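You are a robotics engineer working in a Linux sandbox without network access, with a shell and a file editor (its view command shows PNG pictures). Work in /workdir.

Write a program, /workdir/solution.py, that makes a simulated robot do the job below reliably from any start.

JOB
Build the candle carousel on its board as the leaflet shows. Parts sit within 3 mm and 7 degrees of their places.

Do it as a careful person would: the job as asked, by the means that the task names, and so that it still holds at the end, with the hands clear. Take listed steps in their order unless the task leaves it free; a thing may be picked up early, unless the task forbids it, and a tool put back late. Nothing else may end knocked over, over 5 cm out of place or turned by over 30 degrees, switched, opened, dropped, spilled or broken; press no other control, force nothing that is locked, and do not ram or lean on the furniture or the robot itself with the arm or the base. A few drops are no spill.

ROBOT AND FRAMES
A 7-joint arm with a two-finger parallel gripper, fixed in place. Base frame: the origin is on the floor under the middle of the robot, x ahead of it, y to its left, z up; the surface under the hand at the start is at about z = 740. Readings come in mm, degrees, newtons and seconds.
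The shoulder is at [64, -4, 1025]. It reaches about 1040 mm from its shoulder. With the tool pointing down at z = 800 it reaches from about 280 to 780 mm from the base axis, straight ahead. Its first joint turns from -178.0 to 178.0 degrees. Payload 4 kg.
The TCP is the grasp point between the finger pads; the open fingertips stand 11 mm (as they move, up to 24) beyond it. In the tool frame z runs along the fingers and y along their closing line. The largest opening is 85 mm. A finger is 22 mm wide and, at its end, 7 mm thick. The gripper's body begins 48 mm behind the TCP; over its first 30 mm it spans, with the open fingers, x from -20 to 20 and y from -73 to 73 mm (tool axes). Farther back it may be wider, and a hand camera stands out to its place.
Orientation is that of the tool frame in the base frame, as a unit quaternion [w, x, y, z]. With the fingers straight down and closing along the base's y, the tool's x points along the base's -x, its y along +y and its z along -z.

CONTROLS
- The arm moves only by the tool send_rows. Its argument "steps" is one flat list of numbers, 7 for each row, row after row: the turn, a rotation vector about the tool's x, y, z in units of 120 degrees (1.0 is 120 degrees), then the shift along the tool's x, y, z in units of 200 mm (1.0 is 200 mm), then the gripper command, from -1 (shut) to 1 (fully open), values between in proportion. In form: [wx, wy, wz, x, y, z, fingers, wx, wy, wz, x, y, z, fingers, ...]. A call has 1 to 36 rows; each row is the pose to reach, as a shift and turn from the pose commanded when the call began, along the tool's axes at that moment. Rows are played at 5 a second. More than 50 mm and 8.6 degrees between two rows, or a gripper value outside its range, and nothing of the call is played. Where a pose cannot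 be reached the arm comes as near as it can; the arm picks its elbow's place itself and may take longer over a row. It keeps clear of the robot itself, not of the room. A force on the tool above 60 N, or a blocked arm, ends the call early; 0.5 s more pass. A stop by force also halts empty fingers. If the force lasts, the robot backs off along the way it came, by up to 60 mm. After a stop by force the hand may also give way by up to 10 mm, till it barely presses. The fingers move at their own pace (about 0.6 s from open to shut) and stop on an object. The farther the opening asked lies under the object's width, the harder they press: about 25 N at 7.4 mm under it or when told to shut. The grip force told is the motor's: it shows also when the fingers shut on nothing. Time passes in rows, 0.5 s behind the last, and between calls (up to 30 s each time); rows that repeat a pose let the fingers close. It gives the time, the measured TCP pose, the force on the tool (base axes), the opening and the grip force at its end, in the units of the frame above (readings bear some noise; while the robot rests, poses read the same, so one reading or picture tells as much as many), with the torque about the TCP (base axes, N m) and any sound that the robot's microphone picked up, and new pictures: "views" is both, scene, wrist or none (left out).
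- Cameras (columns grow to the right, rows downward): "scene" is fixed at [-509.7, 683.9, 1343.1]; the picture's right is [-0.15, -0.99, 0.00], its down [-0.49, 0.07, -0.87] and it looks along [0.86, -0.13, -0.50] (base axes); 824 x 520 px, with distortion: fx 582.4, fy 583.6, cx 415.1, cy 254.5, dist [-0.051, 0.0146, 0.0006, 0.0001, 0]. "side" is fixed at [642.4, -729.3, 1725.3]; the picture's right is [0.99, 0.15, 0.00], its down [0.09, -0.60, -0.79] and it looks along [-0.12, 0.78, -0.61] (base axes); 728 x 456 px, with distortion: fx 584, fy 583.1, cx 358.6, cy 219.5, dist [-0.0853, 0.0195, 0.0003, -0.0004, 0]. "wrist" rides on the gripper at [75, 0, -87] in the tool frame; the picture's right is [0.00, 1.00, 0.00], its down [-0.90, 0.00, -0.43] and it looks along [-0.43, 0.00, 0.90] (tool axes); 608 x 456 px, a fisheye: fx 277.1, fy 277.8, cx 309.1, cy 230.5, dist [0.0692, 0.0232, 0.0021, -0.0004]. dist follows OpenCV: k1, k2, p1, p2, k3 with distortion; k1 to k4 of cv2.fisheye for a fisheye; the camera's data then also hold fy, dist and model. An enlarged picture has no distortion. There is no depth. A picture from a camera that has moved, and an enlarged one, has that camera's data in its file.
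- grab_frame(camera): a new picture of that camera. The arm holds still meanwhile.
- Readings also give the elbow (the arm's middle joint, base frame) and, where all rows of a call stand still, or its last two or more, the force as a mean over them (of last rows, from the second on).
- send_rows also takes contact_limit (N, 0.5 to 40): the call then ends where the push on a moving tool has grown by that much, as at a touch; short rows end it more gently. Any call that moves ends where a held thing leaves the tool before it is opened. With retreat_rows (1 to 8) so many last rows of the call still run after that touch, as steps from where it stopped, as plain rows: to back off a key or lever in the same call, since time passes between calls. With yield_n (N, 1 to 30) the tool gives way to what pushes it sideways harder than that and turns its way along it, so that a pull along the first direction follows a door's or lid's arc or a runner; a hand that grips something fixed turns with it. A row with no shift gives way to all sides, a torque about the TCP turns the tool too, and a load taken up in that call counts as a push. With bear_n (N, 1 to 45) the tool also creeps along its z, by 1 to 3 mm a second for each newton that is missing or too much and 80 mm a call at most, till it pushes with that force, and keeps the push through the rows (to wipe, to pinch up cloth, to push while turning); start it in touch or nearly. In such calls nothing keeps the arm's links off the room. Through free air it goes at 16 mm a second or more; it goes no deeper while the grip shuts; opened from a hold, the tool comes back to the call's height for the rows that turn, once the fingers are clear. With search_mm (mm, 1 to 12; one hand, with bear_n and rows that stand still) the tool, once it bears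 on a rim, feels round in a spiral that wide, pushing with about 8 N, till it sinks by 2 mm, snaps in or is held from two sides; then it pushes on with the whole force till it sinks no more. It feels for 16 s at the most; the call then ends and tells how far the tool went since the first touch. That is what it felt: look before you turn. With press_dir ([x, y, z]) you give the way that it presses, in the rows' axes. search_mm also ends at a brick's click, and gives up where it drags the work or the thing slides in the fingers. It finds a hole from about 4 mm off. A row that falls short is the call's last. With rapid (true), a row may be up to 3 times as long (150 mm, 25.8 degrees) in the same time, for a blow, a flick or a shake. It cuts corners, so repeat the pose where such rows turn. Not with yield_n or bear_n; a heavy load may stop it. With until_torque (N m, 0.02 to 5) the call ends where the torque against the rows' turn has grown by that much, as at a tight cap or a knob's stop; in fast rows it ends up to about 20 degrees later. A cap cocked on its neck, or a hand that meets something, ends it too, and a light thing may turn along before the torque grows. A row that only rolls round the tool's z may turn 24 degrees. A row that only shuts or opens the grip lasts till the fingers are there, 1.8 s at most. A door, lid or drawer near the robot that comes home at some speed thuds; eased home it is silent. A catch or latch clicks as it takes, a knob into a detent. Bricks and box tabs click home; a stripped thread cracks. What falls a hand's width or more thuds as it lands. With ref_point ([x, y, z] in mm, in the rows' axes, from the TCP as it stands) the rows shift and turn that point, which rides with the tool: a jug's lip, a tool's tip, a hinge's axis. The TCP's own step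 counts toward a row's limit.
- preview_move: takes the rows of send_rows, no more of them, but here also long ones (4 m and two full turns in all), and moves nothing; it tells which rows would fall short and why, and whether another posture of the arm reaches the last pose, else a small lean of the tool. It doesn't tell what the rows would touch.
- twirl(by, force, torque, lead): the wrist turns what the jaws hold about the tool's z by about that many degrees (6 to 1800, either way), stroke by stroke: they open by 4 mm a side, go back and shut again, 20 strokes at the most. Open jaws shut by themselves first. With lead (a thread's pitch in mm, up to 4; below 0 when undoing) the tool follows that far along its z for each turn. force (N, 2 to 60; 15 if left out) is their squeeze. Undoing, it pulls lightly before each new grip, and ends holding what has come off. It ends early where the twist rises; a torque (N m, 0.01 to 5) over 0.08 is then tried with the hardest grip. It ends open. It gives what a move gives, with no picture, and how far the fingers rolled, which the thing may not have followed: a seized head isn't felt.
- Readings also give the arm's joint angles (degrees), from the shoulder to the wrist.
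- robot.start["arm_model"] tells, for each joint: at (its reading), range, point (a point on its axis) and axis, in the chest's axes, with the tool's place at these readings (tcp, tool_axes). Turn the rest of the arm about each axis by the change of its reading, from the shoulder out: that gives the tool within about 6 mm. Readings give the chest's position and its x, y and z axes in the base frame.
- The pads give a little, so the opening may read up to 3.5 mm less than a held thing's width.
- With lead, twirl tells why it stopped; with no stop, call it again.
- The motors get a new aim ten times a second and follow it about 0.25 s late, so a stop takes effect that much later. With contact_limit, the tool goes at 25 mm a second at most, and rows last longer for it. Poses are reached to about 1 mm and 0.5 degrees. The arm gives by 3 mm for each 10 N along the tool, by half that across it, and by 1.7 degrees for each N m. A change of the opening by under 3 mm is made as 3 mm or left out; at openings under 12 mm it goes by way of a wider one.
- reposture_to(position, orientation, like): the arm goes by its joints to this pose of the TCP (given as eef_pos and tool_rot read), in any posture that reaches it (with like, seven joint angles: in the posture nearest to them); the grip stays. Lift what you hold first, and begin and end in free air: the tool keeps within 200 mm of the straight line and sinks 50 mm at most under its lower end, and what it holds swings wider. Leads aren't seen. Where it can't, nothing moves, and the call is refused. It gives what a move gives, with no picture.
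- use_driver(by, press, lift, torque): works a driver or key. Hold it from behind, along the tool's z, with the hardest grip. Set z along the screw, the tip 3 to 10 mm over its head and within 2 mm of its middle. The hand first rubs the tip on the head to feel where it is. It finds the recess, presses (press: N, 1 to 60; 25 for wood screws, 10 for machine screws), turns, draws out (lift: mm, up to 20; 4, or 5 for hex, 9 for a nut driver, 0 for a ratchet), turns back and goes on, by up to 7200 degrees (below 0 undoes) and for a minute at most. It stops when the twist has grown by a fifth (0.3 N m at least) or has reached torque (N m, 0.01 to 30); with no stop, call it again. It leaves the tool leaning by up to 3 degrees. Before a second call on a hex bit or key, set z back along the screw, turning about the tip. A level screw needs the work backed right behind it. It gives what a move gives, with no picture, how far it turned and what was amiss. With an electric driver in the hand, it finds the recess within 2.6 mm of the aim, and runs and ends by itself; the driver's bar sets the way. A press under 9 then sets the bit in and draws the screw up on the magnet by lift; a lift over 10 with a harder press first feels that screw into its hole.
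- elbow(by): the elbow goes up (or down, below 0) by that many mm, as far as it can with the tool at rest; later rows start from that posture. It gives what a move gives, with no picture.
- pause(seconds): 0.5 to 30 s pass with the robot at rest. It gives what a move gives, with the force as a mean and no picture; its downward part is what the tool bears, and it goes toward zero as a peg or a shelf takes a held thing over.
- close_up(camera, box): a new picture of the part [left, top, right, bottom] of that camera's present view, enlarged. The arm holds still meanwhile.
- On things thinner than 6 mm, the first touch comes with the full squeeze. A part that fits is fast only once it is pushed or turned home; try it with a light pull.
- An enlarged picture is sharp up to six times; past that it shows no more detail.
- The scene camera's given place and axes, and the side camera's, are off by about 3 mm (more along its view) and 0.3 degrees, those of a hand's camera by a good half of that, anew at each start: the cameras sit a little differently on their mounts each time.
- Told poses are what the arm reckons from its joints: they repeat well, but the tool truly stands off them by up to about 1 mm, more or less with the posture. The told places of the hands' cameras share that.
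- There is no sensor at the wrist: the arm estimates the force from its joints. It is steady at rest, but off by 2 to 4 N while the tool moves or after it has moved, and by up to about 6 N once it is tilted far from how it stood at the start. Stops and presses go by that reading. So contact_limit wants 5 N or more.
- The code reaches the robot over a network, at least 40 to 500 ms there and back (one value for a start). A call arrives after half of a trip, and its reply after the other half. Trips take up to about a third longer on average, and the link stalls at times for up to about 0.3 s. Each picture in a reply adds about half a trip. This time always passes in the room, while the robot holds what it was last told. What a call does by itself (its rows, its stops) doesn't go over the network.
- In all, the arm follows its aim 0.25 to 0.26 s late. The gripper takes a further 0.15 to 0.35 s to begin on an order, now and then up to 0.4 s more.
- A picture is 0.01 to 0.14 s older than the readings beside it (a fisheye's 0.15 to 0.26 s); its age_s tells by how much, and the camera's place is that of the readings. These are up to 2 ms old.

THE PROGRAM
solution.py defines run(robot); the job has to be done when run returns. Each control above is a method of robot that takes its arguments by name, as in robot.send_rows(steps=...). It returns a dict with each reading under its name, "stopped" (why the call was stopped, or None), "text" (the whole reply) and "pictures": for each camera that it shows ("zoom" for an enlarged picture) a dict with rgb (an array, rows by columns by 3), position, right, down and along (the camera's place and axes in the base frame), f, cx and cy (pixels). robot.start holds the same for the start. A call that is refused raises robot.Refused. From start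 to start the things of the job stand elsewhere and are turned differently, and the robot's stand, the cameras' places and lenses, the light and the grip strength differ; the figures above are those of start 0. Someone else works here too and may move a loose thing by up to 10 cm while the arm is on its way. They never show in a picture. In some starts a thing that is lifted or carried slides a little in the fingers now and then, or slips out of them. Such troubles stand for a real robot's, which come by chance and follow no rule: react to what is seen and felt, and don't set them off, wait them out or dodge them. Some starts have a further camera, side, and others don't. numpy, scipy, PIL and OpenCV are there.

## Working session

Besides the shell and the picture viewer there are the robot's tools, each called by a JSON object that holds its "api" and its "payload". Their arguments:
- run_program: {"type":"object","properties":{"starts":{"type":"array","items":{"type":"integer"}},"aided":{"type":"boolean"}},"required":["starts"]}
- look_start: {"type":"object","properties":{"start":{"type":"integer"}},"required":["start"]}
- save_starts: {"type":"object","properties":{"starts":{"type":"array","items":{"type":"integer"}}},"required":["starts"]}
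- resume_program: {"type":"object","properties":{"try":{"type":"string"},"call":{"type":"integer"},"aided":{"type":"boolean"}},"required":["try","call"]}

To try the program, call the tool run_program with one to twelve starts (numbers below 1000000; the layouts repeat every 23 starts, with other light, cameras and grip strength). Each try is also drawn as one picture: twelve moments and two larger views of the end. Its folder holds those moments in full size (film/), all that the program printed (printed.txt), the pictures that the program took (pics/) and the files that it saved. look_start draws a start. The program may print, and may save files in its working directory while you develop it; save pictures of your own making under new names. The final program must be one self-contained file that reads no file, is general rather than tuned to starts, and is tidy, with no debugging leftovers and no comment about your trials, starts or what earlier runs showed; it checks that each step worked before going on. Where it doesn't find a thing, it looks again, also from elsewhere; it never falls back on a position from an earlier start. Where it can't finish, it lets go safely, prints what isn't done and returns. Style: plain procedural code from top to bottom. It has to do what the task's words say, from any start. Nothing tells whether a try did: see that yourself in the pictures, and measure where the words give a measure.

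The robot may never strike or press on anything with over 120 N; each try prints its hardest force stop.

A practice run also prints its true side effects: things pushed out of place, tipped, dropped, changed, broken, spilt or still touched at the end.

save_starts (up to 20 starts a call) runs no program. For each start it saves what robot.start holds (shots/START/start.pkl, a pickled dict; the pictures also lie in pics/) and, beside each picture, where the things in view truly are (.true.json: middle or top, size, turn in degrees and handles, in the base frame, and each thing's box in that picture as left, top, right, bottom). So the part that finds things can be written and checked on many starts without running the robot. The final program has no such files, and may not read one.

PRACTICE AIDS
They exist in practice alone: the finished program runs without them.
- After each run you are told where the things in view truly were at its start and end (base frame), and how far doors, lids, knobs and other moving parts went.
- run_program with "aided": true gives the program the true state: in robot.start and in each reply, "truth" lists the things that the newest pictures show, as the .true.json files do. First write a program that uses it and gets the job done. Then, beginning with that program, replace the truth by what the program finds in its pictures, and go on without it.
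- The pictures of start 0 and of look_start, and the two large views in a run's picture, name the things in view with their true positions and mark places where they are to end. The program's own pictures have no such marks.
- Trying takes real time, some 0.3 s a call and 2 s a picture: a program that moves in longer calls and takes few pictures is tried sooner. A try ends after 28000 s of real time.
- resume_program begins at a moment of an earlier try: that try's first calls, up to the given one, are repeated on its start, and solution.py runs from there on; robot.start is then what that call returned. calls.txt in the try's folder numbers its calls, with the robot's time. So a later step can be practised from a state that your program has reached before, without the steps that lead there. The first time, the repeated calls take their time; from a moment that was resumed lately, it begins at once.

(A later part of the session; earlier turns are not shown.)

View /workdir/v/s.png

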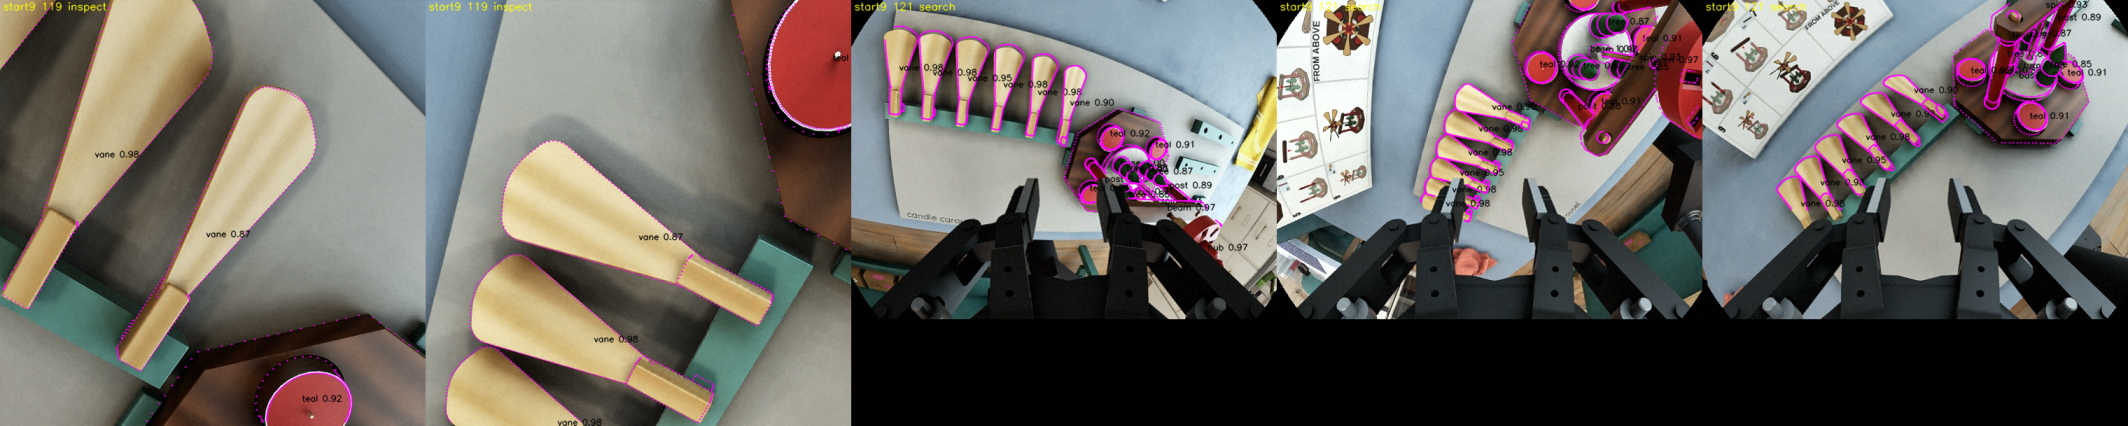

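```bash
cd /workdir && wc -l src/*.py && cat build.py && cat dev/dbg.py dev/ed.py
```

```text
    87 src/a_math.py
   141 src/b_shape.py
   133 src/c_parts.py
   449 src/d_vision.py
   118 src/e_arm.py
   374 src/f_plan.py
   255 src/g_look.py
   507 src/h_act.py
  2064 total
import glob,sys
src=''.join(open(f).read() for f in sorted(glob.glob('/workdir/src/*.py')))
if 'final' in sys.argv: src=''.join(l for l in src.splitlines(True) if not l.rstrip().endswith('# DBG'))
else: src+='\n\n'+open('/workdir/dev/dbg.py').read()
open(sys.argv[2] if len(sys.argv)>2 else '/workdir/solution.py','w').write(src); compile(src,'s','exec'); print(len(src.splitlines()),'lines')
import time, pickle, os  # DBG
QUIET = ('time','eef_pos','tool_rot','wrist_force','mean force','moment','opening','grasp_force','joint angles','elbow','chest position','chest axes',"joints allow a turn about the tool's z of")  # DBG
np.set_printoptions(suppress=True, precision=2, linewidth=250)  # DBG
LOG = []  # DBG
def log(*a):  # DBG
    if not LOG: LOG.append(open('log.txt', 'w'))  # DBG
    print(*[round(float(x), 2) if isinstance(x, (float, np.floating)) else tuple(round(float(y), 2) for y in x) if isinstance(x, tuple) else x for x in a], file=LOG[0], flush=True)  # DBG
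KEPT = [0]  # DBG
def keep(tag, views, things):  # DBG
    os.makedirs('keep', exist_ok=True); KEPT[0] += 1  # DBG
    vs = [dict({k: v[k] for k in ('told','tool','opening','f','centre','size','bend')}, jpg=cv2.imencode('.jpg', v['levels'][0], [1, 96, cv2.IMWRITE_JPEG_SAMPLING_FACTOR, cv2.IMWRITE_JPEG_SAMPLING_FACTOR_444])[1]) for v in views]  # DBG
    ts = [dict(name=t['kind']['name'], T=t['T'], score=t.get('score', 1), seated=t.get('seat') is not None) for t in things]  # DBG
    pickle.dump(dict(tag=tag, views=vs, things=ts, mount=S['mount'], grey=S['grey'], base=S.get('board'), room=S['room'][::3], grip=S.get('grip'), arm=S['arm'], eye=S['eye'], aim=S['aim']), open(f'keep/{KEPT[0]:03d}_{tag}.pkl', 'wb'))  # DBG
    log('   kept', KEPT[0], tag)  # DBG
MOST_TROUBLES = 8  # DBG
def sub(p,a,b,n=1):
    p='/workdir/src/'+p+'.py' if '/' not in p else p
    s=open(p).read(); assert s.count(a)>=1,(p,a); assert n==0 or s.count(a)==n,('count',s.count(a),a); open(p,'w').write(s.replace(a,b))
def redo(p,name,text):
    import re
    p='/workdir/src/'+p+'.py'; s=open(p).read()
    m=re.search(r'^def '+name+r'\(.*?(?=^\S|\Z)',s,re.S|re.M); m=re.search(r'^def '+name+r'\(.*?(?=\n\n\n|\n\Z)',s,re.S|re.M); assert m,name
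    open(p,'w').write(s[:m.start()]+text.strip('\n')+s[m.end():])
```

```bash
cd /workdir && cat src/a_math.py src/b_shape.py src/c_parts.py
```

```text
"""Builds the candle carousel: finds each part by fitting its shape to the hand camera's pictures,
plans a clear grip, measures the part in the fingers, sets it in by feel and checks the result."""
import itertools

import cv2
import numpy as np
from scipy import ndimage
from scipy.spatial import ConvexHull, cKDTree
from scipy.spatial.transform import Rotation

cv2.setNumThreads(1)
UP = np.array([0.0, 0.0, 1.0])


# ---------------------------------------------------------------- poses (4 x 4, mm and degrees)

def unit(v):
    v = np.asarray(v, float)
    return v / (np.linalg.norm(v, axis=-1, keepdims=True) + 1e-12)


def pose(R=np.eye(3), p=(0, 0, 0)):
    T = np.eye(4)
    T[:3, :3], T[:3, 3] = R, p
    return T


def shift(x, y, z):
    return pose(p=(x, y, z))


def spin(vector):
    """Rotation matrix of a rotation vector in radians."""
    return cv2.Rodrigues(np.asarray(vector, float).reshape(3, 1))[0]


def turn(axis, degrees):
    return pose(spin(np.eye(3)["xyz".index(axis)] * np.radians(degrees)))


def rotvec(R):
    return Rotation.from_matrix(R).as_rotvec()


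def inverse(T):
    return pose(T[:3, :3].T, -T[:3, :3].T @ T[:3, 3])


def apply(T, points):
    return np.asarray(points, float) @ T[:3, :3].T + T[:3, 3]


def moved(T, by):
    T = T.copy()
    T[..., :3, 3] += by
    return T


def angle(a, b):
    return np.degrees(np.arccos(np.clip(unit(a) @ unit(b), -1, 1)))


def apart(A, B):
    """Distance and angle between two poses."""
    cosine = (np.trace(A[:3, :3].T @ B[:3, :3]) - 1) / 2
    return np.linalg.norm(A[:3, 3] - B[:3, 3]), np.degrees(np.arccos(np.clip(cosine, -1, 1)))


def between(A, B, share):
    R = A[:3, :3] @ spin(rotvec(A[:3, :3].T @ B[:3, :3]) * share)
    return pose(R, A[:3, 3] + (B[:3, 3] - A[:3, 3]) * share)


def swing(a, b):
    """The shortest rotation that takes direction a to direction b."""
    axis = np.cross(unit(a), unit(b))
    if np.linalg.norm(axis) < 1e-6:
        axis = np.cross(a, [0.6, 0.8, 0.013])
    return spin(unit(axis) * np.radians(angle(a, b)))


def heading(v):
    return np.degrees(np.arctan2(v[1], v[0]))


def wrap(degrees, period=360):
    return (degrees + period / 2) % period - period / 2


# ---------------------------------------------------------------- shapes made of convex solids

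def circle(radius, z, x=0.0, y=0.0, count=None):
    count = count or (24 if radius < 8 else 48)
    a = np.arange(count) * 2 * np.pi / count
    radius = radius * 2 / (1 + np.cos(np.pi / count))
    return np.c_[x + radius * np.cos(a), y + radius * np.sin(a), np.full(count, float(z))]


def lathe(*profile):
    """Corner points of a turned convex piece, from its (radius, height) pairs."""
    count = 24 if max(r for r, _ in profile) < 8 else 48
    return np.vstack([circle(r, z, count=count) for r, z in profile])


def block(x0, x1, y0, y1, z0, z1):
    return np.array([(x, y, z) for x in (x0, x1) for y in (y0, y1) for z in (z0, z1)], float)


def prism(outline, z0, z1):
    return np.array([(x, y, z) for x, y in outline for z in (z0, z1)], float)


def line_points(a, b, spacing):
    count = max(1, int(round(np.linalg.norm(b - a) / spacing)))
    return a + (b - a) * ((np.arange(count) + 0.5) / count)[:, None]


def face_points(corners, spacing):
    """Points spread over a triangle, in rows along its longest side."""
    k = np.argmax([np.linalg.norm(corners[i - 1] - corners[i - 2]) for i in range(3)])
    tip, a, b = corners[k], corners[k - 1], corners[k - 2]
    height = np.linalg.norm(np.cross(tip - a, unit(b - a)))
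    rows = max(1, int(np.ceil(height / spacing)))
    return np.vstack([line_points(a + (tip - a) * s, b + (tip - b) * s, spacing)
                      for s in (np.arange(rows) + 0.3) / rows])


def thinned(points, cell):
    """Indices of one point for each occupied cell of a grid."""
    return np.unique(np.floor(points / cell + 0.37).astype(int), axis=0, return_index=True)[1]


def make_shape(pieces, marks=(), spacing=1.5):
    """pieces: (paint, corner points) of convex solids. marks: (paint, outline, normal) of flat
    figures on them, such as holes. Gives the solids, their edges and points on the skin."""
    solids, edges, skin = [], [], []
    for index, (paint, points) in enumerate(pieces):
        hull = ConvexHull(points)
        normals = hull.equations[:, :3]
        planes = np.unique(hull.equations.round(4), axis=0)
        solids.append(dict(paint=paint, corners=points[hull.vertices], planes=planes))
        for i, corners in enumerate(hull.simplices):
            for p in face_points(points[corners], 2.0 * spacing / 1.5):
                skin.append([*p, *normals[i], paint, index])
            for k, j in enumerate(hull.neighbors[i]):
                if j > i and normals[i] @ normals[j] < 0.99995:
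                    a, b = points[np.delete(corners, k)]
                    along = line_points(a, b, spacing)
                    length = np.linalg.norm(b - a) / len(along)
                    edges += [[*p, *unit(b - a), *normals[i], *normals[j], paint, index, length] for p in along]
    for paint, outline, normal in marks:
        for a, b in zip(outline, np.roll(outline, -1, axis=0)):
            out = unit(np.cross(b - a, normal))
            out *= np.sign(out @ (a - outline.mean(0)))
            along = line_points(a, b, spacing * 0.6)
            length = 1.5 * np.linalg.norm(b - a) / len(along)
            edges += [[*p, *unit(b - a), *normal, *out, paint, -1, length] for p in along]
    skin, edges = np.array(skin), np.array(edges)
    small_rings = (np.abs(edges[:, 5]) < 0.3) & (edges[:, 13] >= 0) & (np.hypot(edges[:, 0], edges[:, 1]) < 4.3)
    edges[small_rings, 14] *= 8 / np.hypot(edges[small_rings, 0], edges[small_rings, 1]).clip(1.3)
    bare = np.ones(len(skin), bool)
    for index, s in enumerate(solids):
        bare &= (skin[:, 7] == index) | (depth_outside(s, skin[:, :3] + 0.2 * skin[:, 3:6]) > 0)
    skin = skin[bare]
    skin = skin[thinned(skin[:, :3], 2.0 * spacing / 1.5)]
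    corners = np.vstack([s["corners"] for s in solids])
    middle = (corners.min(0) + corners.max(0)) / 2
    return dict(solids=solids, edges=edges, skin=skin, corners=corners, middle=middle,
                radius=np.linalg.norm(corners - middle, axis=1).max(),
                cloud=np.vstack([skin[:, :3], corners[thinned(corners, 1.5)]]))


def mounted(shape, riders):
    """The edges of a shape's holes and of the riders (shape, pose) near its axis, as one shape."""
    solids, edges = list(shape["solids"]), [shape["edges"][shape["edges"][:, 12] == HOLE]]
    for rider, T in riders:
        e = rider["edges"].copy()
        e[:, :3] = apply(T, e[:, :3])
        e[:, 3:12] = (e[:, 3:12].reshape(-1, 3) @ T[:3, :3].T).reshape(-1, 9)
        e[:, 13] += len(solids)
        edges.append(e[np.hypot(e[:, 0], e[:, 1]) < 62])
        solids += [dict(s, planes=s["planes"] @ inverse(T)) for s in rider["solids"]]
    return dict(shape, solids=solids, edges=np.vstack(edges))


def depth_outside(solid, points):
    return (points @ solid["planes"][:, :3].T + solid["planes"][:, 3]).max(1)


def ray_entry(solid, eye, rays):
    """Share of each ray from the eye at which it enters the solid; infinite where it misses."""
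    planes = solid["planes"]
    rate = rays @ planes[:, :3].T
    with np.errstate(divide="ignore", invalid="ignore"):
        share = -(planes[:, :3] @ eye + planes[:, 3]) / rate
    enter = np.where(rate < 0, share, -np.inf).max(1)
    leave = np.where(rate > 0, share, np.inf).min(1)
    return np.where((enter < leave) & (leave > 0), enter, np.inf)


def outline_points(shape, eye, most):
    """Edge points seen from the eye (shape's frame): rows of place, outward direction, paint and
    a flag that tells whether more of the same paint lies behind them."""
    e = shape["edges"]
    sight = eye - e[:, :3]
    first = np.einsum("ij,ij->i", sight, e[:, 6:9])
    second = np.einsum("ij,ij->i", sight, e[:, 9:12])
    mark = e[:, 13] < 0
    steep = np.where(e[:, 12] == RED, 0.1, 0.45) * np.linalg.norm(eye - shape["middle"])
    e = e[np.where(mark, first > steep, first * second < 0)]
    if not len(e):
        return np.zeros((0, 8))
    run = np.cumsum(e[:, 14])
    e = e[np.unique(np.searchsorted(run, np.linspace(0, run[-1], 2 * most, endpoint=False)))]
    mark = e[:, 13] < 0
    sight = eye - e[:, :3]
    out = unit(np.cross(e[:, 3:6], sight))
    side = np.where(mark[:, None], e[:, 9:12], e[:, 6:9] + e[:, 9:12])
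    out *= np.sign(np.einsum("ij,ij->i", out, side))[:, None]
    rays = 0.25 * out * ~mark[:, None] - sight
    slack = np.where(mark, 5.0, 0.3) / np.linalg.norm(sight, axis=1)
    hidden, inner = np.zeros(len(e), bool), np.zeros(len(e), bool)
    for index, s in enumerate(shape["solids"]):
        share = np.where(e[:, 13] == index, np.inf, ray_entry(s, eye, rays))
        hidden |= share < 1 - slack
        inner |= np.isfinite(share) & (e[:, 12] == s["paint"]) & ~mark
    rows = np.c_[e[:, :3], out, e[:, 12], inner][~hidden]
    return rows[np.linspace(0, len(rows) - 1, most).astype(int)] if len(rows) > most else rows


# ---------------------------------------------------------------- the kit and the hand

RED, GREEN, WOOD, BROWN, TEAL, BLUE, METAL, WHITE, HOLE = range(9)
PAINTS = np.array([  # hue from, to, fading over; its drift with saturation; least saturation; least chroma
    [-8, 6, 4, 20, 0.30, 0.08], [100, 162, 12, 0, 0.30, 0.05], [28, 57, 3, -15, 0.15, 0.20],
    [8, 25, 4, 0, 0.13, 0.06], [170, 197, 8, 0, 0.18, 0.08], [203, 222, 6, 0, 0.12, 0.05]]
    + 3 * [[0, 0, 1, 0, 1, 1]], np.float32)
BOARD = (380.0, 164.0)
BOARD_TOP, TABLE_TOP = -18.0, -30.0
RACKS = [(150, 320, 101, 131, 4), (150, 320, 19, 45, -6), (278, 328, -97, -47, -2), (-372, -105, 24, 46, -2),
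         (95, 104, -13, 13, -8), (-104, -95, -13, 13, -8), (-13, 13, 95, 104, -8), (-13, 13, -104, -95, -8)]
X_AXIS, Y_AXIS = np.eye(3)[:2]
S = {}


def hole(radius, z, x=0.0, y=0.0, side=1):
    return HOLE, circle(radius, z, x, y), side * UP


def tip_reach(width):
    """How far the fingertips stand beyond the TCP at this opening."""
    return np.sqrt(57.15 ** 2 - (width / 2 - 4.9) ** 2) - 32.5


def hand_boxes(width):
    """Boxes (x, y, z ranges) round the half of the hand on the tool's +y; the camera comes last."""
    h, t = width / 2, tip_reach(width)
    return np.array([
        (-11, 11, h, h + 7, t - 38, t), (-7.5, 7.5, h, h + 13.5, t - 38, t - 5),
        (-15, 15, h, h + 17, t - 58, t - 37), (-15, 15, h + 10, h + 32, t - 62, t - 43),
        (-20, 20, h, 52 + 0.27 * width, -50, t - 50), (-20, 20, 0, 62 + 0.15 * width, -100, -48),
        (-39, 39, 0, 43, -170, -98), (-48, 48, 0, 48, -350, -170), (-55, -29, 0, 18, -121, -82),
        (35, 79, 0, 46, -168, -134), (38, 98, 0, 18, -125, -82)], float)


def resting_turns(kind):
    """Rotations in which the part lies steady on a flat top."""
    corners = kind["shape"]["corners"] - kind["weight"]
    found = [UP] if kind["name"] == "tree" else []
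    for up in -unit(np.unique(ConvexHull(corners).equations[:, :3].round(4), axis=0)):
        near = circle(0.1, 1, count=24) @ swing(UP, up).T
        if kind["round"]:
            up = np.array([np.hypot(up[0], up[1]), 0, up[2]])
            near = np.array([turn("y", a)[:3, :3] @ up for a in (-5, 5)])
        heights = -(unit(np.vstack([up, near])) @ corners.T).min(1)
        if heights.argmin() == 0 and all(angle(up, twin[:3, :3] @ other) > 12 for other in found for twin in kind["twins"]):
            found.append(up)
    return [pose(swing(up, UP)) for up in found]


def patch(width, axis, x=(0, 0), y=(0, 0), z=(0, 0), cost=0.0):
    """A place to grip: the points where the pads touch, seen along the closing axis."""
    points = np.stack(np.meshgrid(*[np.linspace(a, b, int(b - a) + 1) for a, b in (x, y, z)]), -1)
    return dict(width=width, axis=axis, points=points.reshape(-1, 3), cost=cost)


def describe(name, paint, pieces, marks=(), twins=1, weight=(0, 0, 0), **more):
    """twins: in how many turns about its z the part looks the same; 0 for any."""
    kind = dict(name=name, paint=paint, shape=make_shape(pieces, marks), round=twins not in (1, 2), count=twins,
                twins=[turn("z", 360 * k / max(twins, 1)) for k in range(max(twins, 1))],
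                weight=np.array(weight, float), outlines={}, turns={}, **more)
    cloud = kind["shape"]["cloud"]
    kind["cloud"] = cloud[thinned(cloud, 3.0)]
    if name == "beam":
        kind["twins"] += [T @ shift(0, 0, 11) @ turn("x", 180) for T in kind["twins"]]
    kind["rests"] = resting_turns(kind) if "holds" in more else [np.eye(4)]
    S["kinds"][name] = kind
    return kind


def describe_kit():
    """Shapes of the parts. number: how many the kit has. sink: how deep a part goes into its seat.
    ups: which way is up in the part as it commonly lies. squeeze: how far the fingers may shut on
    a soft part. The base's origin is the middle of its top."""
    S["kinds"] = {}
    corner = 94.8 / np.cos(np.pi / 8)
    octagon = [(corner * np.cos(a), corner * np.sin(a)) for a in np.radians(22.5 + 45 * np.arange(8))]
    describe("base", BROWN, [(BROWN, prism(octagon, -18, 0))],
             [hole(8.35, -1), hole(5.2, -1, 66), hole(5.2, -1, -66)]
             + [(METAL, circle(19.6, -1, x, y), UP) for x in (-50, 50) for y in (-50, 50)], 2, ups=[UP])
    describe("racks", TEAL, [(TEAL, block(*r[:4], BOARD_TOP, r[4])) for r in RACKS])

    slot = np.array([(16, -2.55, 14.2), (26, -2.55, 14.2), (26, 2.55, 14.2), (16, 2.55, 14.2)])
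    describe("hub", RED, [(RED, lathe((29.7, 0), (29.7, 16))), (RED, lathe((9, 16), (9, 35.5), (3.2, 39))),
                          (RED, lathe((3.2, 39), (5.7, 45), (0.8, 52)))],
             [(HOLE, apply(turn("z", a), slot), UP) for a in range(0, 360, 60)], 6, (0, 0, 10),
             holds=[patch(18, Y_AXIS, z=(19, 35.5)), patch(59.4, Y_AXIS, z=(1, 15), cost=1.5)],
             number=1, sink=26, ups=[UP])
    describe("post", RED, [(WOOD, lathe((4.2, 0), (5, 1), (5, 13))), (RED, lathe((8.9, 13), (8.9, 21.5), (7.2, 25))),
                           (RED, lathe((7.2, 25), (7.9, 30), (7.9, 111), (7.2, 116))),
                           (RED, lathe((7.2, 116), (8.9, 119.5), (8.9, 128))),
                           (WOOD, lathe((4, 128), (4, 140.8), (3.2, 142)))], twins=0, weight=(0, 0, 70),
             holds=[patch(17.8, Y_AXIS, z=(119.5, 128)), patch(15.8, Y_AXIS, z=(80, 102), cost=0.3)],
             number=2, sink=13, ups=[X_AXIS])
    skin = describe("tealight", RED, [(METAL, lathe((18.9, 0), (18.9, 18)))], [(RED, circle(18.2, 17.9), UP)],
                    0, (0, 0, 9), holds=[patch(37.8, Y_AXIS, z=(0, 18))], number=4, sink=6, ups=[UP],
                    squeeze=2.5)["shape"]["skin"]
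    skin[skin[:, 5] > 0.9, 6] = RED
    describe("tree", GREEN, [(WOOD, lathe((2.2, 0), (3, 0.8), (3, 8))), (WOOD, lathe((7, 8), (7, 16))),
                             (GREEN, lathe((13.35, 16), (13.35, 21.2), (7.5, 33.7))),
                             (GREEN, lathe((11.3, 33.7), (11.3, 39.3), (5.2, 51.4))),
                             (GREEN, lathe((8.8, 51.4), (8.8, 58.1), (0.7, 74)))], twins=0, weight=(0, 0, 34),
             holds=[patch(22.6, Y_AXIS, z=(33.7, 39.3)), patch(26.7, Y_AXIS, z=(16, 21.2), cost=0.3),
                    patch(17.6, Y_AXIS, z=(51.4, 58.1), cost=1.0)],
             number=3, sink=8, ups=[UP, X_AXIS])
    describe("turntable", WHITE, [(WOOD, lathe((7, 0), (8, 1), (8, 14.6))), (WHITE, lathe((45.7, 14.6), (45.7, 25))),
                                  (WHITE, lathe((10, 25), (10, 47)))],
             [hole(3.2, 24.1, *(turn("z", a)[:2, 0] * 30.8)) for a in (0, 120, 240)]
             + [hole(3.1, 45.2), (WHITE, circle(45.7, 25), UP)], 3, (0, 0, 20),
             holds=[patch(20, Y_AXIS, z=(28, 46)), patch(16, Y_AXIS, z=(1, 12), cost=1.5),
                    patch(10.4, UP, x=(30, 44), y=(-7, 7), z=(19.8, 19.8), cost=2.5)],
             number=1, sink=10, ups=[UP])
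    outline = [(a * x, b * y) for a in (1, -1) for b in (1, -1) for x, y in ((81.7, 6), (75.7, 12))]
    describe("beam", BROWN, [(BROWN, prism(outline, 0, 11))],
             [hole(r, 5.5 + side * z, x, side=side) for side in (1, -1)
              for r, z, x in ((4.5, 4, 66), (4.5, 4, -66), (3.35, 4.5, 0))], 2, (0, 0, 5.5),
             holds=[patch(24, Y_AXIS, x=(x - 9, x + 9), z=(1, 10), cost=abs(x) / 40) for x in (0, -20, 20, -40, 40)]
             + [patch(11, UP, x=(-9, 9), y=(-11, 11), z=(5.5, 5.5), cost=1.5)], number=1, sink=14, ups=[UP])
    describe("spindle", WOOD, [(WOOD, lathe((1.25, 0), (2.75, 3), (2.75, 120))),
                               (WOOD, lathe((5, 120), (7.5, 124), (7.5, 138))),
                               (WOOD, lathe((7.5, 138), (19, 144), (19, 148))),
                               (WOOD, lathe((4, 148), (4, 172.5), (3.1, 174)))], twins=0, weight=(0, 0, 95),
             holds=[patch(8, Y_AXIS, z=(153, 172))]
             + [patch(5.5, Y_AXIS, z=(z - 10, z + 10), cost=(130 - z) / 60) for z in (100, 75, 50, 25)],
             number=1, sink=109, ups=[X_AXIS])
    half = [(22, 5.55), (89.5, 19.8), (93, 19.3), (96.7, 16.4), (100.5, 8.1), (102.2, 0)]
    blade = apply(shift(0, 0, 5.9) @ turn("x", 30), prism(half + [(x, -y) for x, y in half[:-1]], -0.9, 0.9))
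    peg = np.vstack([block(-4.5, 4.5, -2.3, 2.3, -13, 0), block(-3.8, 3.8, -1.6, 1.6, -14, -13)])
    describe("vane", WOOD, [(WOOD, block(-5, 28, -4.9, 4.9, 0, 12)), (WOOD, peg), (WOOD, blade)], weight=(38, 0, 5),
             holds=[patch(9.8, Y_AXIS, x=(-1, 17), z=(1, 11)), patch(12, UP, x=(10, 27), y=(-4, 4), z=(6, 6), cost=0.5)],
             number=6, sink=14, ups=[(0.1, -0.97, 0.2), (-0.13, -0.64, 0.76), (0, 0.52, 0.85)])
```

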